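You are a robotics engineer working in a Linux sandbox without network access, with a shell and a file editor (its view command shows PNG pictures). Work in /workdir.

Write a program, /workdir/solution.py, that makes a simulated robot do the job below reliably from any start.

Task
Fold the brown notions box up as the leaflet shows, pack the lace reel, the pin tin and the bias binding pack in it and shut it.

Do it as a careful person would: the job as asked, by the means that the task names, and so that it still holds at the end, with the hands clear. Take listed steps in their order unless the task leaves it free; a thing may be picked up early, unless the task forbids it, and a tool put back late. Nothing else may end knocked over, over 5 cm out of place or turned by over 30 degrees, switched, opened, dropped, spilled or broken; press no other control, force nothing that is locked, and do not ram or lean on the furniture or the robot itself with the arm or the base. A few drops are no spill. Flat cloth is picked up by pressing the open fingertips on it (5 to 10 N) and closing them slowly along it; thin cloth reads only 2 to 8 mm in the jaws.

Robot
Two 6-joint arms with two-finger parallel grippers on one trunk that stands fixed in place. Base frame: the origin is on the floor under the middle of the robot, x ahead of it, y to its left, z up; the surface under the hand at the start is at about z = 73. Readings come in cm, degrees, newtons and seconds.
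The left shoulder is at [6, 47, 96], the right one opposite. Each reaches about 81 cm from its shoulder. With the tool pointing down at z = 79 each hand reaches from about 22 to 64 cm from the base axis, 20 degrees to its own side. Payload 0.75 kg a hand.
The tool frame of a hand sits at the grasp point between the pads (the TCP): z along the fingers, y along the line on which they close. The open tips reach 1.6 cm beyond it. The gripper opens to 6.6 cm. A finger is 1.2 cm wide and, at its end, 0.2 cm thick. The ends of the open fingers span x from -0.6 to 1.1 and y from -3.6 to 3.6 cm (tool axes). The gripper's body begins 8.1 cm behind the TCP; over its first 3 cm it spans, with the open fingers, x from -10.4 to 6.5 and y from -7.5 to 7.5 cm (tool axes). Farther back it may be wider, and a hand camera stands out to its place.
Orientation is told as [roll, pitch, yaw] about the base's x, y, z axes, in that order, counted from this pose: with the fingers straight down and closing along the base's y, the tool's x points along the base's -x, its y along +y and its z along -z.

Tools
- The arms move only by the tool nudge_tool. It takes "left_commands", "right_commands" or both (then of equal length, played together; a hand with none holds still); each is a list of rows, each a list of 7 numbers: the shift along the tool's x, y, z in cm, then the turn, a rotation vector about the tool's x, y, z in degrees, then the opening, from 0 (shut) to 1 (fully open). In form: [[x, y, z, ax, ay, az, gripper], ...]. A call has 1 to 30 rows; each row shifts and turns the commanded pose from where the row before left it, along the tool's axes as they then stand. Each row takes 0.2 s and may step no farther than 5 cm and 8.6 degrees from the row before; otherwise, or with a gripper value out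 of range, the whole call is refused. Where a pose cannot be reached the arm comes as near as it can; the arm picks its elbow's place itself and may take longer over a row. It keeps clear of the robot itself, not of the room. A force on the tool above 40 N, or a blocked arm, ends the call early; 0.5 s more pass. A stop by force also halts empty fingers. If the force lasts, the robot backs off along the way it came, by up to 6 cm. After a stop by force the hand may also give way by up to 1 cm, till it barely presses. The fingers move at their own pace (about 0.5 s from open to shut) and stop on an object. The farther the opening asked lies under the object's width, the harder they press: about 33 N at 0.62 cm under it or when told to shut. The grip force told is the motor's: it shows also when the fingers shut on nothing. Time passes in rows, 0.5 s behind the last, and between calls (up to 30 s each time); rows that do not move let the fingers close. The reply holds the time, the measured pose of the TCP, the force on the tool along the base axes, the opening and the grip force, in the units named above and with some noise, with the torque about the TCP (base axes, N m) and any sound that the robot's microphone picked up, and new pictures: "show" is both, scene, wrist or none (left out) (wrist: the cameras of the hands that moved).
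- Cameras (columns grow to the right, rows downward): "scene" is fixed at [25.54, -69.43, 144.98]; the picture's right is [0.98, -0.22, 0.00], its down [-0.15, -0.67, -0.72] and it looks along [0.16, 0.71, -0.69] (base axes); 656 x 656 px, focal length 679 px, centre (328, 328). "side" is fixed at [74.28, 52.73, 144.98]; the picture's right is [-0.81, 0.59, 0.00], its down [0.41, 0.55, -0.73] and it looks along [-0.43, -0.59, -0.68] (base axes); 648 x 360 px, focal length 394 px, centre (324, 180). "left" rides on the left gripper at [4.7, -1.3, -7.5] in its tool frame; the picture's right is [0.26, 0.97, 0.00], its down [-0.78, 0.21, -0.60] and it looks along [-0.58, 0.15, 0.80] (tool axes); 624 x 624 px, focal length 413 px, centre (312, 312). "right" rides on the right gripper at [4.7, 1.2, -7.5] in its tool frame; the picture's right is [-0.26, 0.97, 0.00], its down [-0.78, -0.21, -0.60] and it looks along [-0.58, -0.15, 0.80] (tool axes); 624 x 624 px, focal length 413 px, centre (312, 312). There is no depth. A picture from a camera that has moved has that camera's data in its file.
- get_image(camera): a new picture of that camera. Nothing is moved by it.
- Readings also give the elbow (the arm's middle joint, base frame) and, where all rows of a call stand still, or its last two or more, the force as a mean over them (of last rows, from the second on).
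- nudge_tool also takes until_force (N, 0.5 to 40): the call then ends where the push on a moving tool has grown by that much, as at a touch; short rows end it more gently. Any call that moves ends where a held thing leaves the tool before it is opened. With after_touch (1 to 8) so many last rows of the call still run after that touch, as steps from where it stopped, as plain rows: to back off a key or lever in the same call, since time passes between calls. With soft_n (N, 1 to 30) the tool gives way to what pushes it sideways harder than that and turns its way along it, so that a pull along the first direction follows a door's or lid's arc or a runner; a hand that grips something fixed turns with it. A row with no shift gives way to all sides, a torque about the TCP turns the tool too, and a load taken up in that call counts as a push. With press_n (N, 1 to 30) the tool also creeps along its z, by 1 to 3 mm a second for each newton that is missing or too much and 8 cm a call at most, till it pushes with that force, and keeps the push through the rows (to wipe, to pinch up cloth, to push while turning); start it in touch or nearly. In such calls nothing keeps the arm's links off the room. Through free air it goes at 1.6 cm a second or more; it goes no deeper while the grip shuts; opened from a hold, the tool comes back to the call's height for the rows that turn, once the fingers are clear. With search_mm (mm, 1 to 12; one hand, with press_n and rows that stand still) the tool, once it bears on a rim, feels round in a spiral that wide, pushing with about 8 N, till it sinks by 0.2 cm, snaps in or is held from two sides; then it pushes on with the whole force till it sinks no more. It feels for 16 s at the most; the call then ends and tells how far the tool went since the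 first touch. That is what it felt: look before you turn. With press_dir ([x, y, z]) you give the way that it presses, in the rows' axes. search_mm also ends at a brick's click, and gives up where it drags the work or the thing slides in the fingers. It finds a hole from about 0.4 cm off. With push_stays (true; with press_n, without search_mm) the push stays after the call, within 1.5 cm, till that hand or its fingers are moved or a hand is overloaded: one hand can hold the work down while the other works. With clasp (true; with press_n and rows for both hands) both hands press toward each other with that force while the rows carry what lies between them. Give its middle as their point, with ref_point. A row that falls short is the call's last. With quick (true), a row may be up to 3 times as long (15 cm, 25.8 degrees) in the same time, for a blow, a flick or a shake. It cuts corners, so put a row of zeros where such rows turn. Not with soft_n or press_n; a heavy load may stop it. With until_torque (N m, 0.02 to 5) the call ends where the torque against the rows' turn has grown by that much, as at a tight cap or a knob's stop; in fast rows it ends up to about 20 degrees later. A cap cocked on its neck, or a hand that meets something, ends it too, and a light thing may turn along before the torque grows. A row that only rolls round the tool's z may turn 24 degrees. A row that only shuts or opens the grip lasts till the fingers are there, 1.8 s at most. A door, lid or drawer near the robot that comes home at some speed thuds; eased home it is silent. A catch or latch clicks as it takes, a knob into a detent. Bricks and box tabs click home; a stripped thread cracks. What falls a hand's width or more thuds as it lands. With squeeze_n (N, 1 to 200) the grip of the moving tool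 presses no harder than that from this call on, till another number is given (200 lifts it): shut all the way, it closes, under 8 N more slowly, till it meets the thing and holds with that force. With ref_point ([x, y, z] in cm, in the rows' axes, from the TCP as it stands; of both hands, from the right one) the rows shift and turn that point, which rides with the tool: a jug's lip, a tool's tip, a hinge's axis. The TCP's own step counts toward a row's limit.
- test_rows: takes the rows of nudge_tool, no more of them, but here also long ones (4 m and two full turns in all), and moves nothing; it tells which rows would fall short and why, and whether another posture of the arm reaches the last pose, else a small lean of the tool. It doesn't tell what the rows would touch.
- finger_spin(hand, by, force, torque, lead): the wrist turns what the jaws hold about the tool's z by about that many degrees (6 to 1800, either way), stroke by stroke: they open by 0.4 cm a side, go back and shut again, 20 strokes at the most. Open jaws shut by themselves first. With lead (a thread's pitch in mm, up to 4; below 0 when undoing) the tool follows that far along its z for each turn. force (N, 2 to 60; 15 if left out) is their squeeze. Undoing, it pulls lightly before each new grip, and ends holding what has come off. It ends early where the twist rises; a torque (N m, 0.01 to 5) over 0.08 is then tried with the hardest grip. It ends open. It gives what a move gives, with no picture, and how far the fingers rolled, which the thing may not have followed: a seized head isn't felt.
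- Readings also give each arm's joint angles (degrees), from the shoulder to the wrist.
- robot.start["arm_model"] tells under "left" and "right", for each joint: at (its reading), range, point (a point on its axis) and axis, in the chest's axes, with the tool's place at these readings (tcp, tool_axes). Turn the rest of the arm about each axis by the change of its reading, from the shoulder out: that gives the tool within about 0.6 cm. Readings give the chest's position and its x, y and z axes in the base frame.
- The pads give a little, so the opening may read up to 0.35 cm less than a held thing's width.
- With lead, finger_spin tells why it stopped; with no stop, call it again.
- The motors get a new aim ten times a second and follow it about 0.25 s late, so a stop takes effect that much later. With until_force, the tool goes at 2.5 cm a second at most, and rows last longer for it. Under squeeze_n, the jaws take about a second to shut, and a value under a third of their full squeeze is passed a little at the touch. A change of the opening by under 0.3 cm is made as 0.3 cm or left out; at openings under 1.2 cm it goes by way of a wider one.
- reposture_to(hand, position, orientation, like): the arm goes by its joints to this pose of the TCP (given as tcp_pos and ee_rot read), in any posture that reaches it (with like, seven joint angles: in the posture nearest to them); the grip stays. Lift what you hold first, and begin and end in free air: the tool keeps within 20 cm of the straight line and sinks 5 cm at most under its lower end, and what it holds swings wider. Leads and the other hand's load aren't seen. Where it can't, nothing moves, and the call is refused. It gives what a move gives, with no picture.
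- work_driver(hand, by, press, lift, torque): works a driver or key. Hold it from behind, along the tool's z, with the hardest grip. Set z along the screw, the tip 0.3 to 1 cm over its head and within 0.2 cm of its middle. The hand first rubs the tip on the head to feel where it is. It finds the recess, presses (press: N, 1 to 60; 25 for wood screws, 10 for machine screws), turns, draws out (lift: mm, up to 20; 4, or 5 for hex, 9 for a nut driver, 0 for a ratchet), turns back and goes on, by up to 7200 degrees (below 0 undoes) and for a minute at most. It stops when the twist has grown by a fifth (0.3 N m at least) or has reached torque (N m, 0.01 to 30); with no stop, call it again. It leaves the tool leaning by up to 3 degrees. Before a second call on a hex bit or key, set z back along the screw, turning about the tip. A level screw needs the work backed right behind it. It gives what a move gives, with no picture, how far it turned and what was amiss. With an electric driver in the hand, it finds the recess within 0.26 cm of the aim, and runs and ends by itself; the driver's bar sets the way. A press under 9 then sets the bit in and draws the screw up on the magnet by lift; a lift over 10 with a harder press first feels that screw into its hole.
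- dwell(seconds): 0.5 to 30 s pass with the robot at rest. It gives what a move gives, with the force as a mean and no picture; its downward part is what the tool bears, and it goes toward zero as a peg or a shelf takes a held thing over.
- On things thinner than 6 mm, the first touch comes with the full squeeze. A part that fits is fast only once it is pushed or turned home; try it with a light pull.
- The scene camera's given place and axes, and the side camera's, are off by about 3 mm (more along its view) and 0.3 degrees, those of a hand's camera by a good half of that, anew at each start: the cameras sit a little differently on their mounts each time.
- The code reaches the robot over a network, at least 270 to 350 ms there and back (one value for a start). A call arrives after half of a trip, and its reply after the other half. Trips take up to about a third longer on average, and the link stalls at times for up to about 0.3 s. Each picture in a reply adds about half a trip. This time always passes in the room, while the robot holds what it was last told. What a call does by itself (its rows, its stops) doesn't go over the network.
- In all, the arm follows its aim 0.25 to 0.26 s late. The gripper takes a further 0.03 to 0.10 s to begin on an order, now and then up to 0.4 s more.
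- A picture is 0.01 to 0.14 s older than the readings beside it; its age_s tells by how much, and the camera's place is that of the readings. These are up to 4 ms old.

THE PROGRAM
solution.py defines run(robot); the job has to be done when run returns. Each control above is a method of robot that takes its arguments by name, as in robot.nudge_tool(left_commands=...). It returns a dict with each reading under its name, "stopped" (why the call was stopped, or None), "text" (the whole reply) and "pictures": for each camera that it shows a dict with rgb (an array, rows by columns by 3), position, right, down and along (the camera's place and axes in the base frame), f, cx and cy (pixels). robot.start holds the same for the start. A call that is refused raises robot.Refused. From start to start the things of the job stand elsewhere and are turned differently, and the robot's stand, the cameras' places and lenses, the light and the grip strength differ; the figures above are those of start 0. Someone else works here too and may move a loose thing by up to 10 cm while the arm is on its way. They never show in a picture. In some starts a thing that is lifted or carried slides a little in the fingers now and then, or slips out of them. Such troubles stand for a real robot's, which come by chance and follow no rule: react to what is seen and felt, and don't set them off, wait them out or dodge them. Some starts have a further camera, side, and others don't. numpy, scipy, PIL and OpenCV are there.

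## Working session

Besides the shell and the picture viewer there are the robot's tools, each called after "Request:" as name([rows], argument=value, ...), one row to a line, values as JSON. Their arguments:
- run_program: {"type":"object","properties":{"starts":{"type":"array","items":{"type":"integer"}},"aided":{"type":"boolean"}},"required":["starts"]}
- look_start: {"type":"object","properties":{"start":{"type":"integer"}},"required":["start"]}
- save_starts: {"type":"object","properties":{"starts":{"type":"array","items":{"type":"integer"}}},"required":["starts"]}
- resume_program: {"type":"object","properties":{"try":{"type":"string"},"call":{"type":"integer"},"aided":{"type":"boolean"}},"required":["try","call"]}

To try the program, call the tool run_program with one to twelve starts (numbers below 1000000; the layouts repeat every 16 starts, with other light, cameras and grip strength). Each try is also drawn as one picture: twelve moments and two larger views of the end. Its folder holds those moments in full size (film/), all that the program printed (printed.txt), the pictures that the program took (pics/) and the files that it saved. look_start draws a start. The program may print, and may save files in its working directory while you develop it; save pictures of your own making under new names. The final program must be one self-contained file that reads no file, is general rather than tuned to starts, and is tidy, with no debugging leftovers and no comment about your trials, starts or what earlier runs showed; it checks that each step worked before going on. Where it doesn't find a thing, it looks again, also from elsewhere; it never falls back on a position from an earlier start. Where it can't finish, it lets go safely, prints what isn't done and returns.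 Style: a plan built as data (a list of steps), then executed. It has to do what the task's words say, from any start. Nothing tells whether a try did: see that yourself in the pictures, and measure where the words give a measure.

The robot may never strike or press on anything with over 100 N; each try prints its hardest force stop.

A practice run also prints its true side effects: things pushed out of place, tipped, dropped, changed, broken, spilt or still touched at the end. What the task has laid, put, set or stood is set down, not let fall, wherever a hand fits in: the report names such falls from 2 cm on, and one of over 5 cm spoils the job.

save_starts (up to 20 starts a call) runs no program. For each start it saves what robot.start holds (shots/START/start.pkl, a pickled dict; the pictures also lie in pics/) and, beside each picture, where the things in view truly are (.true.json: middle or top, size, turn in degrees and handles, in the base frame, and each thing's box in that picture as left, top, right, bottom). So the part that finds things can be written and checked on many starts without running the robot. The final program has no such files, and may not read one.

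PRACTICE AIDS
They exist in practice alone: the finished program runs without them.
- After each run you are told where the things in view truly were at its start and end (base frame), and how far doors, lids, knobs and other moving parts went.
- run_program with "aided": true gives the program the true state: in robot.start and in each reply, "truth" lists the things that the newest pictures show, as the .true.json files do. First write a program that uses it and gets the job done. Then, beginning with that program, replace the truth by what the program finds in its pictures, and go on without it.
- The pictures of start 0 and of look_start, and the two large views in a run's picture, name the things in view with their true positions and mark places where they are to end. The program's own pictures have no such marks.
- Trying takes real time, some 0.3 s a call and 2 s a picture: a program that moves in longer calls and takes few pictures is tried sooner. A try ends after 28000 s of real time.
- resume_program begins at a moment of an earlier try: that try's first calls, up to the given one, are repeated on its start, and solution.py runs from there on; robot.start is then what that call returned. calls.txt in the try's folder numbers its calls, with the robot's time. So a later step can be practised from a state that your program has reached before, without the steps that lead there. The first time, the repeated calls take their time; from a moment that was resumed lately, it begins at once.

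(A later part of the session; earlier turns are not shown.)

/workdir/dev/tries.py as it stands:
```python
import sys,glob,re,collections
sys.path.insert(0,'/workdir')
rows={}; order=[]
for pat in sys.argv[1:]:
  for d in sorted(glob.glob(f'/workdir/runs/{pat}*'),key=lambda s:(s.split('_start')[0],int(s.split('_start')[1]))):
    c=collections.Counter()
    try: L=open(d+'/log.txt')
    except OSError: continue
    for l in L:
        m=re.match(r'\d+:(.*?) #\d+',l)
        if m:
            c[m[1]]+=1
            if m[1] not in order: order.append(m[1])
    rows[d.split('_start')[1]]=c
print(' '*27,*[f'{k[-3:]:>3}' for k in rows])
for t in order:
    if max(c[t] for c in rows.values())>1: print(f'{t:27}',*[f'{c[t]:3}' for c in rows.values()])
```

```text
truly, at the end (base frame, cm): brown notions box middle [37.6, -0.7, 73.1], turned -1.0 degrees; lace reel middle [34.0, -3.3, 74.2], turned 80.0 degrees; brown notions box inside top [37.7, -0.5, 73.3], turned -1.0 degrees; pin tin middle [40.7, -2.4, 74.2], turned 119.0 degrees; bias binding pack middle [38.1, 2.6, 74.1], turned 0.0 degrees; folded red blouse middle [46.8, 51.5, 75.7], turned -89.0 degrees; brown notions box wall top middle [37.6, -7.3, 77.9], turned to 91.6 degrees (shut 90.0, open 0.0); brown notions box left front ear middle [31.8, -7.2, 75.6], turned to 89.6 degrees (shut 90.0, open 0.0); folded red blouse middle [47.5, 50.7, 73.9], turned -91.0 degrees; brown notions box left back ear middle [31.8, 6.0, 75.6], turned to 89.7 degrees (shut 90.0, open 0.0); brown notions box front wall middle [37.6, -7.6, 75.6], turned to 89.4 degrees (shut 90.0, open 0.0); brown notions box inner wall middle [37.6, -6.9, 75.6], turned to 87.5 degrees (shut 90.0, open 0.0); brown notions box back wall middle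 [37.7, 6.3, 75.6], turned to 89.2 degrees (shut 90.0, open 0.0); brown notions box lid flap middle [37.6, -6.5, 75.5], turned to 86.9 degrees (shut 90.0, open 0.0); brown notions box right front ear middle [43.3, -7.3, 75.6], turned to 89.6 degrees (shut 90.0, open 0.0); brown notions box right back ear middle [43.7, 5.9, 75.6], turned to 89.5 degrees (shut 90.0, open 0.0)
truly, parts that move: brown notions box inner wall turns from 90 (shut) to 0 (open) degrees: 0 at the start, 0 to 106.6 on the way, 87.5 at the end; brown notions box wall top turns from 90 (shut) to 0 (open) degrees: -0 at the start, -0 to 91.6 on the way, 91.6 at the end; brown notions box front wall turns from 90 (shut) to 0 (open) degrees: -0 at the start, -0 to 90.5 on the way, 89.4 at the end; brown notions box left front ear turns from 90 (shut) to 0 (open) degrees: -0 at the start, -16.9 to 151.4 on the way, 89.6 at the end; brown notions box right front ear turns from 90 (shut) to 0 (open) degrees: -0 at the start, -12.5 to 150.8 on the way, 89.6 at the end; brown notions box left lid wing turns from 90 (shut) to 0 (open) degrees: 0 at the start, 0 to 163.7 on the way, 93.4 at the end; brown notions box left side turns from 90 (shut) to 0 (open) degrees: 0 at the start, 0 to 145.3 on the way, 89.5 at the end; brown notions box right side turns from 90 (shut) to 0 (open) degrees: 0 at the start, 0 to 143.5 on the way, 89.5 at the end
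The box is folded, packed and shut.

start 54: the program ran to its end; ended at 1135 s after 534 calls; force stops 1, the hardest at 54 N; side effects: none; picture: runs/128_start54/film.png
truly, at the start (base frame, cm): brown notions box middle [43.5, -15.4, 73.1], turned 163.0 degrees; lace reel middle [55.2, 22.4, 73.9], turned -66.0 degrees; brown notions box inside top [43.5, -15.5, 73.3], turned 163.0 degrees; pin tin middle [37.2, -50.7, 73.9], turned 96.0 degrees; bias binding pack middle [44.5, 16.5, 73.8], turned 170.0 degrees; brown notions box right front ear middle [35.6, -3.1, 73.1], turned to -0.0 degrees (shut 90.0, open 0.0); brown notions box right back ear middle [30.3, -21.1, 73.1], turned to 0.0 degrees (shut 90.0, open 0.0); brown notions box back wall middle [40.9, -24.3, 73.1], turned to -0.0 degrees (shut 90.0, open 0.0); brown notions box right lid wing middle [28.7, -30.2, 73.1], turned to 0.0 degrees (shut 90.0, open 0.0); brown notions box lid middle [38.4, -32.7, 73.1], turned to -0.0 degrees (shut 90.0, open 0.0); brown notions box right side middle [32.9, -12.2, 73.1], turned to 0.0 degrees (shut 90.0, open 0.0); brown notions box inner wall middle [47.7, -1.2, 73.1], turned to -0.0 degrees (shut 90.0, open 0.0); brown notions box wall top middle [47.0, -3.8, 73.1], turned to -0.0 degrees (shut 90.0, open 0.0); brown notions box front wall middle [46.2, -6.4, 73.1], turned to -0.0 degrees (shut 90.0, open 0.0); brown notions box left back ear middle [51.5, -27.4, 73.1], turned to 0.0 degrees (shut 90.0, open 0.0); brown notions box lid flap middle [36.0, -40.7, 73.1], turned to 0.0 degrees (shut 90.0, open 0.0)
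truly, at the end (base frame, cm): brown notions box middle [38.4, 0.8, 73.1], turned -179.0 degrees; lace reel middle [41.7, 2.5, 74.2], turned -131.0 degrees; brown notions box inside top [38.4, 0.6, 73.3], turned -179.0 degrees; pin tin middle [35.0, 3.3, 74.2], turned -168.0 degrees; bias binding pack middle [38.9, -2.6, 74.1], turned -180.0 degrees; folded red blouse middle [47.4, 40.8, 75.7], turned -88.0 degrees; folded red blouse middle [48.1, 40.1, 73.9], turned -90.0 degrees; brown notions box wall top middle [38.3, 7.4, 77.9], turned to 91.4 degrees (shut 90.0, open 0.0); brown notions box right back ear middle [32.5, -5.9, 75.6], turned to 89.5 degrees (shut 90.0, open 0.0); brown notions box front wall middle [38.3, 7.7, 75.6], turned to 89.4 degrees (shut 90.0, open 0.0); brown notions box inner wall middle [38.3, 7.0, 75.6], turned to 87.8 degrees (shut 90.0, open 0.0); brown notions box back wall middle [38.4, -6.2, 75.6], turned to 88.7 degrees (shut 90.0, open 0.0); brown notions box lid flap middle [38.3, 6.6, 75.6], turned to 86.7 degrees (shut 90.0, open 0.0); brown notions box left back ear middle [44.4, -5.7, 75.5], turned to 89.5 degrees (shut 90.0, open 0.0); brown notions box lid middle [38.4, 0.2, 77.7], turned to 93.2 degrees (shut 90.0, open 0.0); brown notions box right side middle [29.7, 0.7, 75.6], turned to 89.4 degrees (shut 90.0, open 0.0)
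truly, parts that move: brown notions box right front ear turns from 90 (shut) to 0 (open) degrees: -0 at the start, -16.2 to 151.4 on the way, 89.6 at the end; brown notions box right back ear turns from 90 (shut) to 0 (open) degrees: 0 at the start, -16.3 to 157.2 on the way, 89.5 at the end; brown notions box back wall turns from 90 (shut) to 0 (open) degrees: -0 at the start, -1.8 to 90.6 on the way, 88.7 at the end; brown notions box right lid wing turns from 90 (shut) to 0 (open) degrees: 0 at the start, 0 to 172 on the way, 95.4 at the end; brown notions box lid turns from 90 (shut) to 0 (open) degrees: -0 at the start, -0.9 to 93.2 on the way, 93.2 at the end; brown notions box right side turns from 90 (shut) to 0 (open) degrees: 0 at the start, 0 to 144.9 on the way, 89.4 at the end; brown notions box inner wall turns from 90 (shut) to 0 (open) degrees: -0 at the start, -0 to 110.3 on the way, 87.8 at the end; brown notions box wall top turns from 90 (shut) to 0 (open) degrees: -0 at the start, -0 to 93.2 on the way, 91.4 at the end
The box is folded, packed and shut.

start 56: the program ran to its end; ended at 1014 s after 475 calls; force stops 0; side effects: none; picture: runs/128_start56/film.png
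truly, at the start (base frame, cm): brown notions box middle [40.9, -8.2, 73.1], turned 7.0 degrees; lace reel middle [34.2, 34.7, 73.9], turned 25.0 degrees; brown notions box inside top [40.9, -8.0, 73.3], turned 7.0 degrees; pin tin middle [48.9, -34.1, 73.9], turned 13.0 degrees; bias binding pack middle [34.2, 26.2, 73.8], turned 152.0 degrees; brown notions box left lid wing middle [28.8, 8.9, 73.1], turned to 0.0 degrees (shut 90.0, open 0.0); brown notions box lid middle [38.7, 9.8, 73.1], turned to -0.0 degrees (shut 90.0, open 0.0); brown notions box lid flap middle [37.7, 18.1, 73.1], turned to 0.0 degrees (shut 90.0, open 0.0); brown notions box left side middle [29.9, -9.5, 73.1], turned to 0.0 degrees (shut 90.0, open 0.0); brown notions box back wall middle [39.8, 1.1, 73.1], turned to -0.0 degrees (shut 90.0, open 0.0); brown notions box left back ear middle [28.8, -0.3, 73.1], turned to 0.0 degrees (shut 90.0, open 0.0); brown notions box left front ear middle [31.1, -19.0, 73.1], turned to -0.0 degrees (shut 90.0, open 0.0); brown notions box right lid wing middle [48.6, 11.3, 73.1], turned to 0.0 degrees (shut 90.0, open 0.0); brown notions box front wall middle [42.1, -17.5, 73.1], turned to -0.0 degrees (shut 90.0, open 0.0); brown notions box wall top middle [42.4, -20.2, 73.1], turned to -0.0 degrees (shut 90.0, open 0.0); brown notions box inner wall middle [42.7, -22.8, 73.1], turned to 0.0 degrees (shut 90.0, open 0.0)
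truly, at the end (base frame, cm): brown notions box middle [38.4, -0.5, 73.1], turned 0.0 degrees; lace reel middle [34.7, -2.8, 74.2], turned -53.0 degrees; brown notions box inside top [38.4, -0.4, 73.3], turned 0.0 degrees; pin tin middle [41.3, -2.5, 74.2], turned 86.0 degrees; bias binding pack middle [39.0, 3.1, 74.1], turned 180.0 degrees; button middle [42.2, -60.7, 85.0], turned 100.0 degrees; button middle [44.7, -59.9, 85.0], turned 50.0 degrees; button bowl middle [44.0, -62.0, 87.4], turned 0.0 degrees; brown notions box wall top middle [38.4, -7.1, 78.0], turned to 90.3 degrees (shut 90.0, open 0.0); folded red blouse middle [41.8, 56.5, 75.7], turned -89.0 degrees; brown notions box left front ear middle [32.7, -7.1, 75.6], turned to 89.6 degrees (shut 90.0, open 0.0); brown notions box front wall middle [38.4, -7.5, 75.6], turned to 89.4 degrees (shut 90.0, open 0.0); folded red blouse middle [42.5, 55.7, 73.9], turned -91.0 degrees; brown notions box left back ear middle [32.4, 6.1, 75.6], turned to 89.4 degrees (shut 90.0, open 0.0); button middle [46.2, -62.0, 85.0], turned 0.0 degrees; brown notions box inner wall middle [38.4, -6.8, 75.6], turned to 88.9 degrees (shut 90.0, open 0.0)
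truly, parts that move: brown notions box left lid wing turns from 90 (shut) to 0 (open) degrees: 0 at the start, 0 to 164.1 on the way, 93.2 at the end; brown notions box lid turns from 90 (shut) to 0 (open) degrees: -0 at the start, -0.7 to 92.7 on the way, 92.7 at the end; brown notions box lid flap turns from 90 (shut) to 0 (open) degrees: 0 at the start, 0 to 116.4 on the way, 86.9 at the end; brown notions box left side turns from 90 (shut) to 0 (open) degrees: 0 at the start, 0 to 145.3 on the way, 89.5 at the end; brown notions box back wall turns from 90 (shut) to 0 (open) degrees: -0 at the start, -3.1 to 90.6 on the way, 87.4 at the end; brown notions box left back ear turns from 90 (shut) to 0 (open) degrees: 0 at the start, -16.9 to 153.7 on the way, 89.4 at the end; brown notions box left front ear turns from 90 (shut) to 0 (open) degrees: -0 at the start, -16.8 to 152.3 on the way, 89.6 at the end; brown notions box right lid wing turns from 90 (shut) to 0 (open) degrees: 0 at the start, 0 to 164.9 on the way, 92.7 at the end
The box is folded, packed and shut.

start 60: the program ran to its end; ended at 1373 s after 691 calls; force stops 0; side effects: none; picture: runs/128_start60/film.png
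truly, at the start (base frame, cm): brown notions box middle [44.3, -8.8, 73.1], turned 28.0 degrees; lace reel middle [57.5, 22.0, 73.9], turned 146.0 degrees; brown notions box inside top [44.2, -8.6, 73.3], turned 28.0 degrees; pin tin middle [42.2, -33.9, 73.9], turned -133.0 degrees; bias binding pack middle [37.6, 26.2, 73.8], turned -142.0 degrees; brown notions box left side middle [34.6, -14.0, 73.1], turned to 0.0 degrees (shut 90.0, open 0.0); brown notions box left back ear middle [30.2, -5.9, 73.1], turned to 0.0 degrees (shut 90.0, open 0.0); brown notions box left front ear middle [39.1, -22.4, 73.1], turned to -0.0 degrees (shut 90.0, open 0.0); brown notions box lid flap middle [31.7, 14.5, 73.1], turned to 0.0 degrees (shut 90.0, open 0.0); brown notions box lid middle [35.7, 7.2, 73.1], turned to -0.0 degrees (shut 90.0, open 0.0); brown notions box back wall middle [39.9, -0.6, 73.1], turned to -0.0 degrees (shut 90.0, open 0.0); brown notions box front wall middle [48.8, -17.0, 73.1], turned to -0.0 degrees (shut 90.0, open 0.0); brown notions box right lid wing middle [44.4, 12.2, 73.1], turned to 0.0 degrees (shut 90.0, open 0.0); brown notions box left lid wing middle [26.8, 2.7, 73.1], turned to 0.0 degrees (shut 90.0, open 0.0); brown notions box wall top middle [50.1, -19.4, 73.1], turned to -0.0 degrees (shut 90.0, open 0.0); brown notions box inner wall middle [51.4, -21.8, 73.1], turned to -0.0 degrees (shut 90.0, open 0.0)
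truly, at the end (base frame, cm): brown notions box middle [38.0, -0.6, 73.1], turned -1.0 degrees; lace reel middle [34.5, -2.6, 74.2], turned 61.0 degrees; brown notions box inside top [38.0, -0.4, 73.3], turned -1.0 degrees; pin tin middle [40.8, -2.4, 74.2], turned -63.0 degrees; bias binding pack middle [38.3, 3.1, 74.1], turned 179.0 degrees; folded red blouse middle [46.8, 51.5, 75.7], turned -89.0 degrees; brown notions box wall top middle [37.9, -7.2, 77.9], turned to 90.9 degrees (shut 90.0, open 0.0); brown notions box left back ear middle [32.1, 6.1, 75.6], turned to 89.4 degrees (shut 90.0, open 0.0); brown notions box front wall middle [37.9, -7.5, 75.6], turned to 89.4 degrees (shut 90.0, open 0.0); brown notions box inner wall middle [37.9, -6.8, 75.6], turned to 88.2 degrees (shut 90.0, open 0.0); brown notions box back wall middle [38.1, 6.4, 75.6], turned to 87.4 degrees (shut 90.0, open 0.0); brown notions box lid flap middle [37.9, -6.4, 75.8], turned to 86.1 degrees (shut 90.0, open 0.0); brown notions box right front ear middle [43.6, -7.3, 75.6], turned to 89.6 degrees (shut 90.0, open 0.0); brown notions box right back ear middle [44.0, 5.9, 75.6], turned to 89.4 degrees (shut 90.0, open 0.0); brown notions box lid middle [38.0, 0.1, 77.8], turned to 93.5 degrees (shut 90.0, open 0.0); brown notions box left lid wing middle [29.9, 0.0, 76.0], turned to 93.3 degrees (shut 90.0, open 0.0)
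truly, parts that move: brown notions box left side turns from 90 (shut) to 0 (open) degrees: 0 at the start, 0 to 145.2 on the way, 89.4 at the end; brown notions box left back ear turns from 90 (shut) to 0 (open) degrees: 0 at the start, -17 to 155.5 on the way, 89.4 at the end; brown notions box left front ear turns from 90 (shut) to 0 (open) degrees: -0 at the start, -16.9 to 151.7 on the way, 89.6 at the end; brown notions box lid flap turns from 90 (shut) to 0 (open) degrees: 0 at the start, 0 to 114.9 on the way, 86.1 at the end; brown notions box lid turns from 90 (shut) to 0 (open) degrees: -0 at the start, -0.7 to 93.5 on the way, 93.5 at the end; brown notions box back wall turns from 90 (shut) to 0 (open) degrees: -0 at the start, -2.4 to 90.6 on the way, 87.4 at the end; brown notions box front wall turns from 90 (shut) to 0 (open) degrees: -0 at the start, -0 to 90.6 on the way, 89.4 at the end; brown notions box right lid wing turns from 90 (shut) to 0 (open) degrees: 0 at the start, 0 to 166.7 on the way, 94.1 at the end
The box is folded, packed and shut.

start 61: the program ran to its end; ended at 1167 s after 552 calls; force stops 0; side effects: none; picture: runs/128_start61/film.png
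truly, at the start (base frame, cm): brown notions box middle [38.1, -4.3, 73.1], turned 35.0 degrees; lace reel middle [40.6, 38.3, 73.9], turned 8.0 degrees; brown notions box inside top [38.0, -4.1, 73.3], turned 35.0 degrees; pin tin middle [31.2, -34.2, 73.9], turned -76.0 degrees; bias binding pack middle [41.6, 29.5, 73.8], turned 83.0 degrees; brown notions box right lid wing middle [35.9, 16.6, 73.1], turned to 0.0 degrees (shut 90.0, open 0.0); brown notions box right back ear middle [41.9, 9.6, 73.1], turned to 0.0 degrees (shut 90.0, open 0.0); brown notions box lid middle [27.8, 10.7, 73.1], turned to -0.0 degrees (shut 90.0, open 0.0); brown notions box back wall middle [32.8, 3.4, 73.1], turned to -0.0 degrees (shut 90.0, open 0.0); brown notions box lid flap middle [23.1, 17.5, 73.1], turned to 0.0 degrees (shut 90.0, open 0.0); brown notions box right side middle [47.2, 2.0, 73.1], turned to -0.0 degrees (shut 90.0, open 0.0); brown notions box left lid wing middle [19.4, 5.2, 73.1], turned to 0.0 degrees (shut 90.0, open 0.0); brown notions box left side middle [29.0, -10.5, 73.1], turned to 0.0 degrees (shut 90.0, open 0.0); brown notions box left back ear middle [23.7, -2.9, 73.1], turned to 0.0 degrees (shut 90.0, open 0.0); box leaflet middle [69.4, 12.8, 86.3], turned -90.0 degrees; brown notions box left front ear middle [34.4, -18.3, 73.1], turned to -0.0 degrees (shut 90.0, open 0.0)
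truly, at the end (base frame, cm): brown notions box middle [38.1, -0.5, 73.1], turned -1.0 degrees; lace reel middle [34.3, -3.2, 74.2], turned -68.0 degrees; pin tin middle [41.5, -2.9, 74.2], turned 16.0 degrees; bias binding pack middle [38.5, 2.9, 74.1], turned 178.0 degrees; button bowl middle [44.0, -62.0, 87.4], turned 0.0 degrees; brown notions box wall top middle [38.0, -7.1, 78.0], turned to 90.3 degrees (shut 90.0, open 0.0); folded red blouse middle [41.8, 56.5, 75.7], turned -89.0 degrees; brown notions box left front ear middle [32.2, -7.0, 75.6], turned to 89.6 degrees (shut 90.0, open 0.0); brown notions box left back ear middle [32.3, 6.2, 75.6], turned to 89.5 degrees (shut 90.0, open 0.0); brown notions box front wall middle [38.0, -7.4, 75.6], turned to 89.4 degrees (shut 90.0, open 0.0); folded red blouse middle [42.5, 55.7, 73.9], turned -91.0 degrees; brown notions box back wall middle [38.3, 6.4, 75.6], turned to 89.5 degrees (shut 90.0, open 0.0); brown notions box inner wall middle [38.0, -6.7, 75.6], turned to 88.8 degrees (shut 90.0, open 0.0); brown notions box lid flap middle [38.0, -6.4, 75.6], turned to 87.7 degrees (shut 90.0, open 0.0); brown notions box right front ear middle [43.7, -7.2, 75.6], turned to 89.6 degrees (shut 90.0, open 0.0); brown notions box right back ear middle [44.2, 6.0, 75.6], turned to 89.5 degrees (shut 90.0, open 0.0)
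truly, parts that move: brown notions box right lid wing turns from 90 (shut) to 0 (open) degrees: 0 at the start, 0 to 166.8 on the way, 90.3 at the end; brown notions box right back ear turns from 90 (shut) to 0 (open) degrees: 0 at the start, -12.2 to 154.2 on the way, 89.5 at the end; brown notions box lid turns from 90 (shut) to 0 (open) degrees: -0 at the start, -0.5 to 92.4 on the way, 92.4 at the end; brown notions box back wall turns from 90 (shut) to 0 (open) degrees: -0 at the start, -1.5 to 90.6 on the way, 89.5 at the end; brown notions box lid flap turns from 90 (shut) to 0 (open) degrees: 0 at the start, 0 to 115.7 on the way, 87.7 at the end; brown notions box right side turns from 90 (shut) to 0 (open) degrees: -0 at the start, -0 to 143.3 on the way, 89.4 at the end; brown notions box left lid wing turns from 90 (shut) to 0 (open) degrees: 0 at the start, 0 to 162.3 on the way, 87.8 at the end; brown notions box left side turns from 90 (shut) to 0 (open) degrees: 0 at the start, 0 to 145.5 on the way, 89.4 at the end
The box is folded, packed and shut.
```

```bash
cd /workdir; python3 dev/tries.py 128; grep -h -B0 "stopped\|: the \|refused" runs/128_*/log.txt | cut -c1-170 | sort | uniq -c | sort -rn | head -30
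```

```text
                             48  49  50  51  52  53  54  56  60  61
get the pin tin out of the    2   0   1   4   0   1   0   1   1   1
lay the blank ready           2   2   2   2   2   2   3   2   3   3
fold the near side up         4   5   4   4  11   4   4   4   4  10
fold the far side up          5   4   4   4   6   4   5   4   4   4
lift the inner wall           2   2   2   2   2   2   2   2   2   2
crease the far wing           2   2   2   2   2   3   3   2   2   2
crease the near wing          2   2   2   2   2   2   3   2   2   2
pack the lace reel            1   1   1   1   1   1   1   1   3   1
      8 --
      2 pack the lace reel: the lace reel does not stay where it was seen
      2 get the pin tin out of the way: the pin tin has slipped from the hand
      1 get the pin tin out of the way: the pin tin is not properly in the hand
      1 fold the far side up: stopped in row 2 (left hand): the force on the tool passed its limit at 54 N (the readings are from after the stop); the commanded pose is now the m
      1    #90 stopped in row 1 (right hand): the held thing left the tool; the commanded pose is now the measured one
      1    #62 stopped in row 1 (right hand): the held thing left the tool; the commanded pose is now the measured one
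      1    #201 stopped in row 2 (left hand): the force on the tool passed its limit at 54 N (the readings are from after the 
```

View /workdir/runs/128_start60/film.png

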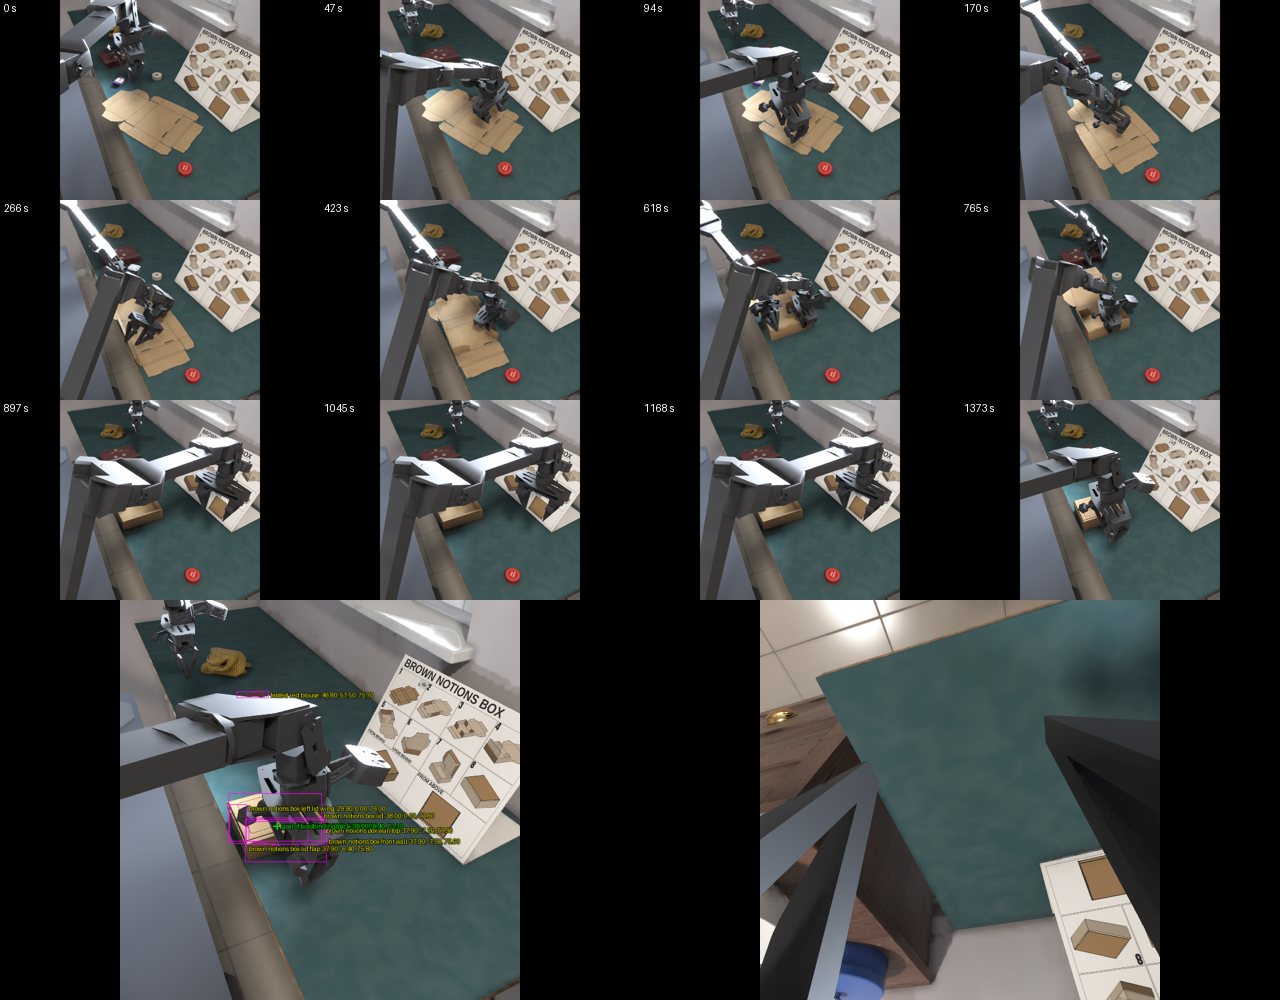

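```bash
cd /workdir; cat src/37_goods.py src/60_goods.py
```

```text
# ---------------------------------------------------------------------------------- seeing the goods

Good = namedtuple("Good", "colour length width height slot")
GOODS = {"lace reel": Good("pale", 5.2, 5.2, 1.8, (-3.4, -2.2)),
         "pin tin": Good("red", 5.0, 5.0, 1.8, (3.4, -2.2)),
         "bias binding pack": Good("purple", 6.8, 4.0, 1.7, (0.0, 3.3))}


def is_round(good):
    return good.length == good.width


def radius(good):
    return good.width / 2 if is_round(good) else np.hypot(good.length, good.width) / 2


def rims(good, places):
    """Points round the foot of a thing for each of many places (x, y, yaw), and their outward normals."""
    if is_round(good):
        normals = np.array([heading(angle) for angle in range(0, 360, 18)])
        points = normals * good.width / 2
    else:
        normals = np.repeat([X, Y, -X, -Y], 5, 0)
        along = np.tile(np.linspace(-0.8, 0.8, 5), 4)[:, None]
        points = (normals + along * np.cross(UP, normals)) * [good.length / 2, good.width / 2, 0]
    turns = Rotation.from_euler("z", places[:, 2:], degrees=True).as_matrix()
    return (np.einsum("pij,nj->pni", turns, points) + (places * [1, 1, 0] + TABLE * UP)[:, None],
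            np.einsum("pij,nj->pni", turns, normals))


def colour_scores(good, view, places):
    """How far each place has the thing's colour, and how well it stands out from bare table round it."""
    points, normals = rims(good, places)
    far = ((view.camera().position - points) * normals).sum(-1, keepdims=True) < 0
    outline = points + far * good.height * UP
    middle = outline.mean(1, keepdims=True)
    body = np.concatenate([outline - 0.5 * normals, (outline[:, ::2] + middle) / 2], 1)
    ring, shown = view.sample("table", outline + 0.8 * normals)
    share = {colour: view.sample(colour, body)[0].mean(1) for colour in ("table", "red", "purple", "pale")}
    foreign = sum(share[colour] for colour in ("red", "purple") if colour != good.colour)
    own = np.minimum(share[good.colour] / (0.7 if good.colour == "pale" else 0.25), 1)
    return np.maximum(0, own - 3 * foreign), ring.sum(1) / np.maximum(shown.sum(1), 15) - share["table"]


def edge_scores(good, view, places, blur):
    """How well the rim of the thing's top lies on edges of the view, for each place."""
    points, normals = rims(good, places)
    points, camera = points + good.height * UP, view.camera()
    pixel = view.project(points, camera)
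    step = view.project(points + 0.05 * np.cross(UP, normals), camera) - pixel
    cells = view.cells(pixel)
    distance, shown = view.things.distance(cells, step[..., ::-1] * [-1, 1]), view.shows(cells)
    blur = blur * view.focal / np.linalg.norm(points.mean((0, 1)) - camera.position) + 0.7
    return (np.exp(-0.5 * (distance / blur) ** 2) * shown).sum(1) / np.maximum(shown.sum(1), 14)


def fit_good(good, view, place, reach=1.2):
    """Refine the place of a thing by its edges. Gives the place and how well it fits."""
    for share in (1, 0.3, 0.1):
        shifts = span(reach * share, reach * share / 5.01)
        places = place + grid(shifts, shifts, [0] if is_round(good) else span(24 * share, 5.99 * share))
        scores = edge_scores(good, view, places, max(0.05, 0.15 * reach * share))
        place = places[np.argmax(scores)]
    return place, scores.max()


def turned_about(good, spots):
    """All the ways in which a thing can lie on these spots."""
    return (spots[:, None] * [1, 1, 0] + grid([0], [0], [0] if is_round(good) else np.arange(0, 180, 12))).reshape(-1, 3)


def spot_packed(good, view, box):
    """Search a view for a thing that lies on the floor of the box. Gives its place, or None."""
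    good = good._replace(height=good.height + 2 * SKIN)
    places = turned_about(good, np.array([box.point("floor", u, v) for u, v in grid(span(6.5, 0.4), span(4.9, 0.4))]))
    scores = colour_scores(good, view, places)[0] * edge_scores(good, view, places, 0.25)
    place, fit = fit_good(good, view, places[np.argmax(scores)], 0.5)
    return place if fit * colour_scores(good, view, place[None])[0][0] > 0.55 else None


def spot_good(good, view):
    """Search a view for a thing that lies on the table. Gives its place, or None."""
    spots = grid(np.arange(22, 80, 0.8), np.arange(-62, 62, 0.8), [0])
    seen = view.sample(good.colour, spots + (TABLE + good.height) * UP)[0]
    seen = cv2.dilate(np.uint8(seen).reshape(len(np.unique(spots[:, 0])), -1), np.ones((7, 7), np.uint8))
    spots = spots[seen.ravel() > 0]
    if not len(spots):
        return None
    disc = good._replace(length=good.length * 0.8, width=good.length * 0.8) if not is_round(good) else good
    spots = spots[np.argsort(-np.prod(colour_scores(disc, view, spots), 0))[:40]]
    places = turned_about(good, spots)
    scores = np.prod(colour_scores(good, view, places), 0)
    place, fit = fit_good(good, view, places[np.argmax(scores)])
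    return place if scores.max() > 0.65 and fit > 0.45 else None


def bare_table(views, points):
    """Which points of the table top most views show to be bare."""
    bare, shown = np.sum([view.sample("table", points) for view in views], 0)
    return (bare > 0) & (bare >= 0.4 * shown)


# ---------------------------------------------------------------------------------- handling the goods

LID_STATION, NEAR_WING_STATION, LAST_STATION = (38.0, -6.5, 0), (39.0, -9.0, -14), (38.0, 0.0, 0)
GRIP_DEPTH = 1.2

Grasp = namedtuple("Grasp", "name arm foot direction skew lean width")


def gripping(grasp):
    """The aim that has the jaws across a thing that stands on the foot point; the tool leans in a direction."""
    name, _, foot, direction, _, lean, width = grasp
    point = foot + (GOODS[name].height - GRIP_DEPTH + 0.6 * sin(lean)) * UP + 0.5 * sin(lean) * heading(direction)
    return fingertip(point, leaning(direction, lean)).opened(width)


def room_for_hand(aim, points):
    """How far the nearest of some points is from the fingers and the gripper's body."""
    x, y, z = ((points - aim.position) @ aim.axes).T
    depth = TIP - z
    taper = np.clip(depth, 0, 6.5)
    fingers = np.max([np.abs(x) - 0.6 - 0.33 * taper, np.abs(y) - aim.width / 2 - 0.2 - 0.43 * taper, -depth], 0)
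    body = np.max([np.abs(x + 2.5) - 9.2, np.abs(y) - 7.7, 9 - depth], 0)
    return np.minimum(fingers, body).min(initial=9)


def in_slot(grasp, box):
    """The same grasp with the thing at its place in the box."""
    good = GOODS[grasp.name]
    direction = wrap(2 * box.place[2]) / 2 - 90 * grasp.arm.side * is_round(good) + grasp.skew
    return grasp._replace(foot=box.point("floor", *good.slot, SKIN), direction=direction)


def feasible(grasp):
    return grasp.arm.reaches([gripping(grasp), gripping(grasp).raised(6)], 58)


def choose_grasp(job, name, packing=True):
    """The most upright grasp within reach that keeps the hand clear of the box and the other goods, or None."""
    good, places, last = GOODS[name], job.goods | job.packed, job.box.moved(job.station(LAST_STATION))
    place, inside, options = places[name], name in job.packed, []
    foot = np.array([*place[:2], TABLE + 2 * SKIN * inside])
    card = edge_points(job.box, np.arange(len(EDGE_PANEL)), np.zeros(len(EDGE_PANEL)))
    obstacles = np.vstack([card[card[:, 2] > TABLE + 1]] + [
        rims(GOODS[key], other[None])[0][0] + GOODS[key].height * UP for key, other in places.items() if key != name])
    for arm in job.arms:
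        radial = bearing(arm, foot)
        ways = ([(radial + swing, 0) for swing in range(-90, 91, 10)] if is_round(good)
                else itertools.product((place[2], place[2] + 180), (0,) if packing else (0, -10, 10, -20, 20)))
        for (direction, skew), lean in itertools.product(ways, range(0, 20 if packing else 50, 5)):
            grasp = Grasp(name, arm, foot, direction + skew, skew, lean, good.width + 0.9 if inside else OPEN)
            aim = gripping(grasp)
            room = room_for_hand(aim, obstacles)
            if room > -0.4 and feasible(grasp) and (not packing or feasible(in_slot(grasp, last))):
                options.append((abs(lean - 10) + 3 * abs(skew) + abs(wrap(direction - radial)) / 30
                                + 20 * max(0, 1.2 - room) + arm.stretch(aim) / 10, grasp))
    return min(options, key=lambda option: option[0])[1] if options else None


def pick_up(job, name, packing):
    """Look at a thing on the table from close by, until it is where it was last seen, and take it."""
    good = GOODS[name]
    for _ in range(4):
        if name not in job.goods:
            survey(job)
        grasp = (choose_grasp(job, name, packing) or choose_grasp(job, name, False)) if name in job.goods else None
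        expected = job.goods.pop(name, None)
        if grasp is None:
            raise Trouble(f"the {name} is not found within reach")
        arm = grasp.arm
        rest(job, job.other(arm))
        arm.travel(looking_at(arm, grasp.foot + good.height * UP, gripping(grasp).axes, 18), HIGH if packing else 82)
        place = spot_good(good, arm.picture())
        if place is not None:
            turned = 0 if is_round(good) else wrap(2 * (place[2] - expected[2])) / 2
            if np.linalg.norm((place - expected)[:2]) < 2 and abs(turned) < 17:
                return take(job, grasp._replace(foot=np.array([*place[:2], TABLE]), direction=grasp.direction + turned))
            job.goods[name] = place
    raise Trouble(f"the {name} does not stay where it was seen")


def take(job, grasp):
    arm, aim = grasp.arm, gripping(grasp)
    arm.go(aim.raised(4), aim, step=2)
    job.grasp = grasp
    arm.go(*[aim.opened(0)] * 7, squeeze_n=10)
    arm.go(aim.opened(0).raised(2))
    if abs(arm.width - GOODS[grasp.name].width) > 0.6 + abs(grasp.skew) / 40:
        raise Trouble(f"the {grasp.name} is not properly in the hand")


def set_down(job, goal, height):
    """Carry the thing over, lower it to where the goal grasp has it, and let go."""
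    name, arm, foot = goal[:3]
    aim = gripping(goal).opened(0)
    arm.travel(aim.raised(min(6.5, height - foot[2])), height)
    if arm.width > 1:
        arm.go(aim.raised(1.5), step=2)
    if arm.width < 1:
        raise Trouble(f"the {name} has slipped from the hand")
    arm.go(aim.raised(0.5), aim)
    free, job.grasp = aim.opened(min(OPEN, arm.width + 0.8)), None
    arm.go(*[free] * 3, free.raised(1.5), free.raised(6.5), step=2)


def put_back(job):
    """Set a thing that is still in the hand down where it was taken from."""
    for _ in range(3):
        if job.grasp and job.grasp.arm.width > 1:
            arm, foot = job.grasp.arm, job.grasp.foot
            near = np.linalg.norm((arm.pose().position - foot)[:2]) < 3
            with suppress(Trouble):
                rest(job, job.other(arm))
                set_down(job, job.grasp, TABLE + 2 if near else HIGH)
    job.grasp = None


def clearance(job, points):
    """How far points of the table are from all ground that the box will cover."""
    first, last = job.box.moved(job.front_station), job.box.moved(job.station(LAST_STATION))
    sliding = [*job.box.footprint(), *first.footprint(), first.point("floor", 0, -19)[:2]]
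    packing = [last.point("floor", u, v) for u in (-12.5, 12.5) for v in (-12, 28)]
    return np.minimum(outside(sliding, points), outside(packing, points))


def in_the_way(job, name):
    """Whether a thing lies where the box has to go, or too far off to be packed from there."""
    return (name not in job.goods or clearance(job, [job.goods[name][:2]])[0] < radius(GOODS[name]) + 1.5
            or choose_grasp(job, name) is None)


def parked(job, grasp):
    """The same grasp with the thing on the nearest bare spot that is clear of the box's way and easy to reach."""
    size, table, arm = radius(GOODS[grasp.name]), job.table, grasp.arm
    reach = np.linalg.norm(table - arm.shoulder[:2], axis=1)
    disc = (np.linalg.norm(grid(span(9, 1), span(9, 1)), axis=1) <= size + 1.5).sum()
    bare = cKDTree(table).query_ball_point(table, size + 1.5, return_length=True) / disc
    room = np.min([np.linalg.norm(table - other[:2], axis=1) - radius(GOODS[key]) - size
                   for key, other in job.goods.items()] + [np.full(len(table), 9.0)], 0)
    cost = (np.linalg.norm(table - grasp.foot[:2], axis=1) + 300 * (1 - bare) + 20 * np.maximum(0, 3 - room)
            + 20 * np.maximum(0, size + 2.5 - clearance(job, table)) + 20 * np.maximum(0, reach - 57))
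    for spot in table[np.argsort(cost)]:
        goal = grasp._replace(foot=np.array([*spot, TABLE]), direction=bearing(arm, spot) + grasp.skew)
        if feasible(goal):
            return goal
    raise Trouble(f"there is no room for the {grasp.name}")


def park(job):
    goal = parked(job, job.grasp)
    name, arm, spot = goal[:3]
    set_down(job, goal, HIGH if job.box["back wall"] > 10 else 79)
    arm.travel(looking_at(arm, spot, arm.aim().axes, 20))
    place = spot_good(GOODS[name], arm.picture())
    if place is not None:
        job.goods[name] = place


def move_aside(job, name):
    if name not in job.goods:
        return survey(job)
    pick_up(job, name, False)
    park(job)
```

```bash
cd /workdir; grep -A8 "stand the box" runs/128_start60/log.txt | cut -c1-150; echo; head -14 runs/128_start51/log.txt | cut -c1-150; echo; head -8 runs/128_start48/log.txt | cut -c1-150; echo; grep "side up" runs/128_start52/log.txt | cut -c1-150; echo; grep "side up" runs/128_start61/log.txt | cut -c1-150; echo;  grep "side up\|#201" runs/128_start54/log.txt | cut -c1-150
```

```text
408:stand the box ready for pa #416 t=872 [38.1 -0.3  0.1] [0.1 0.1 0.1]
416:pack the lace reel #468 t=957 [38.1 -0.3  0.1] [0.1 0.1 0.1]
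pack the lace reel: the lace reel does not stay where it was seen
471:pack the lace reel #542 t=1080 [38.1 -0.3 -0.1] [ 0.1  0.1 -0.1] RW=94/94
pack the lace reel: the lace reel does not stay where it was seen
545:pack the lace reel #627 t=1225 [37.9 -0.4 -0.4] [-0.  -0.   0.6] RS=92/89
627:pack the pin tin #642 t=1254 [38.  -0.3 -0.2] [0.1 0.1 0.8] RW=98/94!
642:pack the bias binding pack #657 t=1286 [37.8 -0.6 -0.5] [-0.1 -0.2  0.5] RS=93/89! WT=94/89! IW=93/90 RW=98/94!
657:shut the lid #686 t=1360 [38.1 -0.4 -0.5] [0.1 0.2 0.5] RS=93/89! IW=93/88! BW=88/87 LID=93/94 RW=99/94! FL=87/86

0:find the blank #42 t=75 [42.4  0.4 -2.2] [ 0.1  0.3 -0.2]
42:find the goods #56 t=99 [42.4  0.4 -2.2] [ 0.1  0.3 -0.2]
   #62 stopped in row 1 (right hand): the held thing left the tool; the commanded pose is now the measured one
56:get the pin tin out of the #66 t=114 [42.4  0.4 -2.2] [ 0.1  0.3 -0.2]
get the pin tin out of the way: the pin tin has slipped from the hand
70:get the pin tin out of the #84 t=143 [42.4  0.4 -2.2] [ 0.1  0.3 -0.2]
   #90 stopped in row 1 (right hand): the held thing left the tool; the commanded pose is now the measured one
84:get the pin tin out of the #94 t=159 [42.4  0.4 -2.2] [ 0.1  0.3 -0.2]
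get the pin tin out of the way: the pin tin has slipped from the hand
98:get the pin tin out of the #112 t=187 [42.4  0.4 -2.2] [ 0.1  0.3 -0.2]
112:lay the blank ready #130 t=216 [ 39.6 -12.8  -1.9] [0.2 0.3 0.1]
130:lay the blank ready #144 t=238 [ 38.5 -14.    0.1] [0.3 0.3 0.1]
144:fold the near side up #161 t=268 [ 38.8 -14.4   0. ] [0.2 0.2 0. ] LS=21/19
161:fold the near side up #172 t=290 [ 39.  -14.4   0.3] [0.3 0.2 0.3] LS=32/32

0:find the blank #43 t=73 [ 43.8  -9.5 -12.2] [-0.5 -0.  -0.2]
43:find the goods #57 t=96 [ 43.8  -9.5 -12.2] [-0.5 -0.  -0.2]
57:get the lace reel out of t #70 t=116 [ 43.8  -9.5 -12.2] [-0.5 -0.  -0.2]
70:get the pin tin out of the #77 t=132 [ 43.8  -9.5 -12.2] [-0.5 -0.  -0.2]
get the pin tin out of the way: the pin tin is not properly in the hand
80:get the pin tin out of the #94 t=158 [ 43.8  -9.5 -12.2] [-0.5 -0.  -0.2]
94:get the bias binding pack  #107 t=182 [ 43.8  -9.5 -12.2] [-0.5 -0.  -0.2]
107:lay the blank ready #124 t=209 [ 39.  -13.5  -1.5] [-0.5  0.  -0.5]

103:fold the near side up #122 t=204 [ 38.6 -14.5   0.5] [-0.2 -0.6 -1.5] LS=15/0!
122:fold the near side up #133 t=225 [ 38.8 -14.6   0.9] [-0.2 -0.7 -1.1] LS=15/0!
133:fold the near side up #144 t=246 [ 39.1 -14.5   1.4] [-0.2 -0.6 -0.6] LS=15/0!
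144:fold the near side up #155 t=266 [ 39.4 -14.4   1.9] [-0.2 -0.6 -1.1] LS=15/0!
155:fold the near side up #166 t=287 [ 39.7 -14.4   2.5] [-0.2 -0.7 -1.5] LS=14/0!
166:fold the near side up #177 t=308 [ 40.2 -14.3   3.5] [-0.1 -0.7 -0.5] LS=6/0!
177:fold the near side up #208 t=358 [ 39.4 -14.4   1.7] [-0.1 -0.6 -1.3]
208:fold the near side up #224 t=386 [ 39.6 -14.4   2.1] [-0.1 -0.7 -0.9] LS=22/20
224:fold the near side up #236 t=408 [ 40.6 -14.2   4.3] [-0.2 -0.7 -0.7] LS=30/29
236:fold the near side up #266 t=459 [ 37.8 -14.6  -1.4] [-0.1 -0.6 -1.4] LS=69/68
266:fold the near side up #274 t=475 [ 38.  -14.6  -1. ] [-0.1 -0.7 -1. ] LS=81/80 LF=-6/-6 LB=-7/-6
274:fold the far side up #290 t=503 [ 37.9 -14.8  -1.1] [-0.1 -0.8 -1.1] RS=4/6
290:fold the far side up #301 t=523 [ 37.7 -14.8  -1.7] [-0.1 -0.8 -0.7] RS=24/22
301:fold the far side up #312 t=545 [ 36.6 -14.9  -4. ] [-0.2 -0.7 -1. ]
312:fold the far side up #345 t=600 [ 38.8 -13.9  -1. ] [-0.  -0.8 -1. ] RS=28/26
345:fold the far side up #352 t=617 [ 38.7 -14.   -1.4] [-0.  -0.7 -1.4] RS=68/67
352:fold the far side up #360 t=634 [ 38.5 -14.1  -2. ] [-0.  -0.8 -1. ] RS=81/80 RF=-3/-4 RB=-4

124:fold the near side up #142 t=246 [ 38.3 -14.2  -1.4] [-0.3  0.3  0.6]
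142:fold the near side up #155 t=268 [ 38.4 -14.2  -1.3] [-0.3  0.3  0.7]
155:fold the near side up #168 t=290 [ 38.4 -14.2  -1.2] [-0.3  0.4 -0.2] LS=4/0!
168:fold the near side up #179 t=310 [ 38.4 -14.3  -1.2] [-0.3  0.3 -0.2] LS=4/0!
179:fold the near side up #190 t=330 [ 38.5 -14.2  -1.2] [-0.3  0.4 -0.2] LS=4/0!
190:fold the near side up #201 t=351 [ 38.5 -14.3  -1.1] [-0.3  0.3 -0.1] LS=9/5!
201:fold the near side up #212 t=370 [ 38.6 -14.3  -1. ] [-0.3  0.3 -0. ] LS=24/23
212:fold the near side up #223 t=391 [ 38.6 -14.3  -0.9] [-0.3  0.3  0.1] LS=33/33
223:fold the near side up #230 t=408 [ 39.3 -14.3   0.4] [-0.2  0.3  0.4] LS=64/64
230:fold the near side up #238 t=424 [ 39.5 -14.2   0.8] [-0.3  0.4  0.8] LS=80/79 LF=-6/-6 LB=-6/-6
238:fold the far side up #255 t=454 [ 39.4 -14.3   0.5] [-0.2  0.3  0.5] RS=20/17
255:fold the far side up #266 t=475 [ 39.4 -14.3   0.4] [-0.2  0.3  0.4] RS=27/27
266:fold the far side up #273 t=492 [ 39.2 -14.5  -0.2] [-0.2  0.3 -0.2] RS=67/67
273:fold the far side up #281 t=509 [ 39.  -14.5  -0.6] [-0.2  0.4  0.4] RS=80/80 RF=-4/-5 RB=-5

130:fold the near side up #151 t=243 [ 38.7  12.  179.2] [ 0.  -0.4 -0.8] RS=20/19
151:fold the near side up #162 t=263 [ 38.9  12.  179. ] [ 0.1 -0.4 -0. ] RS=32/31
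162:fold the near side up #169 t=279 [ 38.7  12.1 179.2] [ 0.  -0.4 -0.8] RS=68/68
169:fold the near side up #177 t=295 [ 39.1  12.  178.4] [ 0.  -0.4 -0.6] RS=83/80! RF=-5/-5 RB=-7/-5
177:fold the far side up #194 t=324 [ 38.9  12.2 179.2] [ 0.2 -0.3 -0.8] LS=20/18
   #201 stopped in row 2 (left hand): the force on the tool passed its limit at 54 N (the readings are from after the 
194:fold the far side up #201 t=338 [ 38.9  12.2 179.2] 
fold the far side up: stopped in row 2 (left hand): the force on the tool passed its limit at 54 N (the readings are from after the stop); the command
205:fold the far side up #216 t=365 [ 38.3  12.4 180.7] [ 0.1 -0.3 -0.3] LS=38/38
216:fold the far side up #223 t=382 [ 38.   12.5 181.6] [ 0.1 -0.4 -0.4] LS=68/67
223:fold the far side up #231 t=398 [ 38.   12.6 181.6] [ 0.2 -0.3 -0.4] LS=83/80 LF=-3/-5 LB=-4
```

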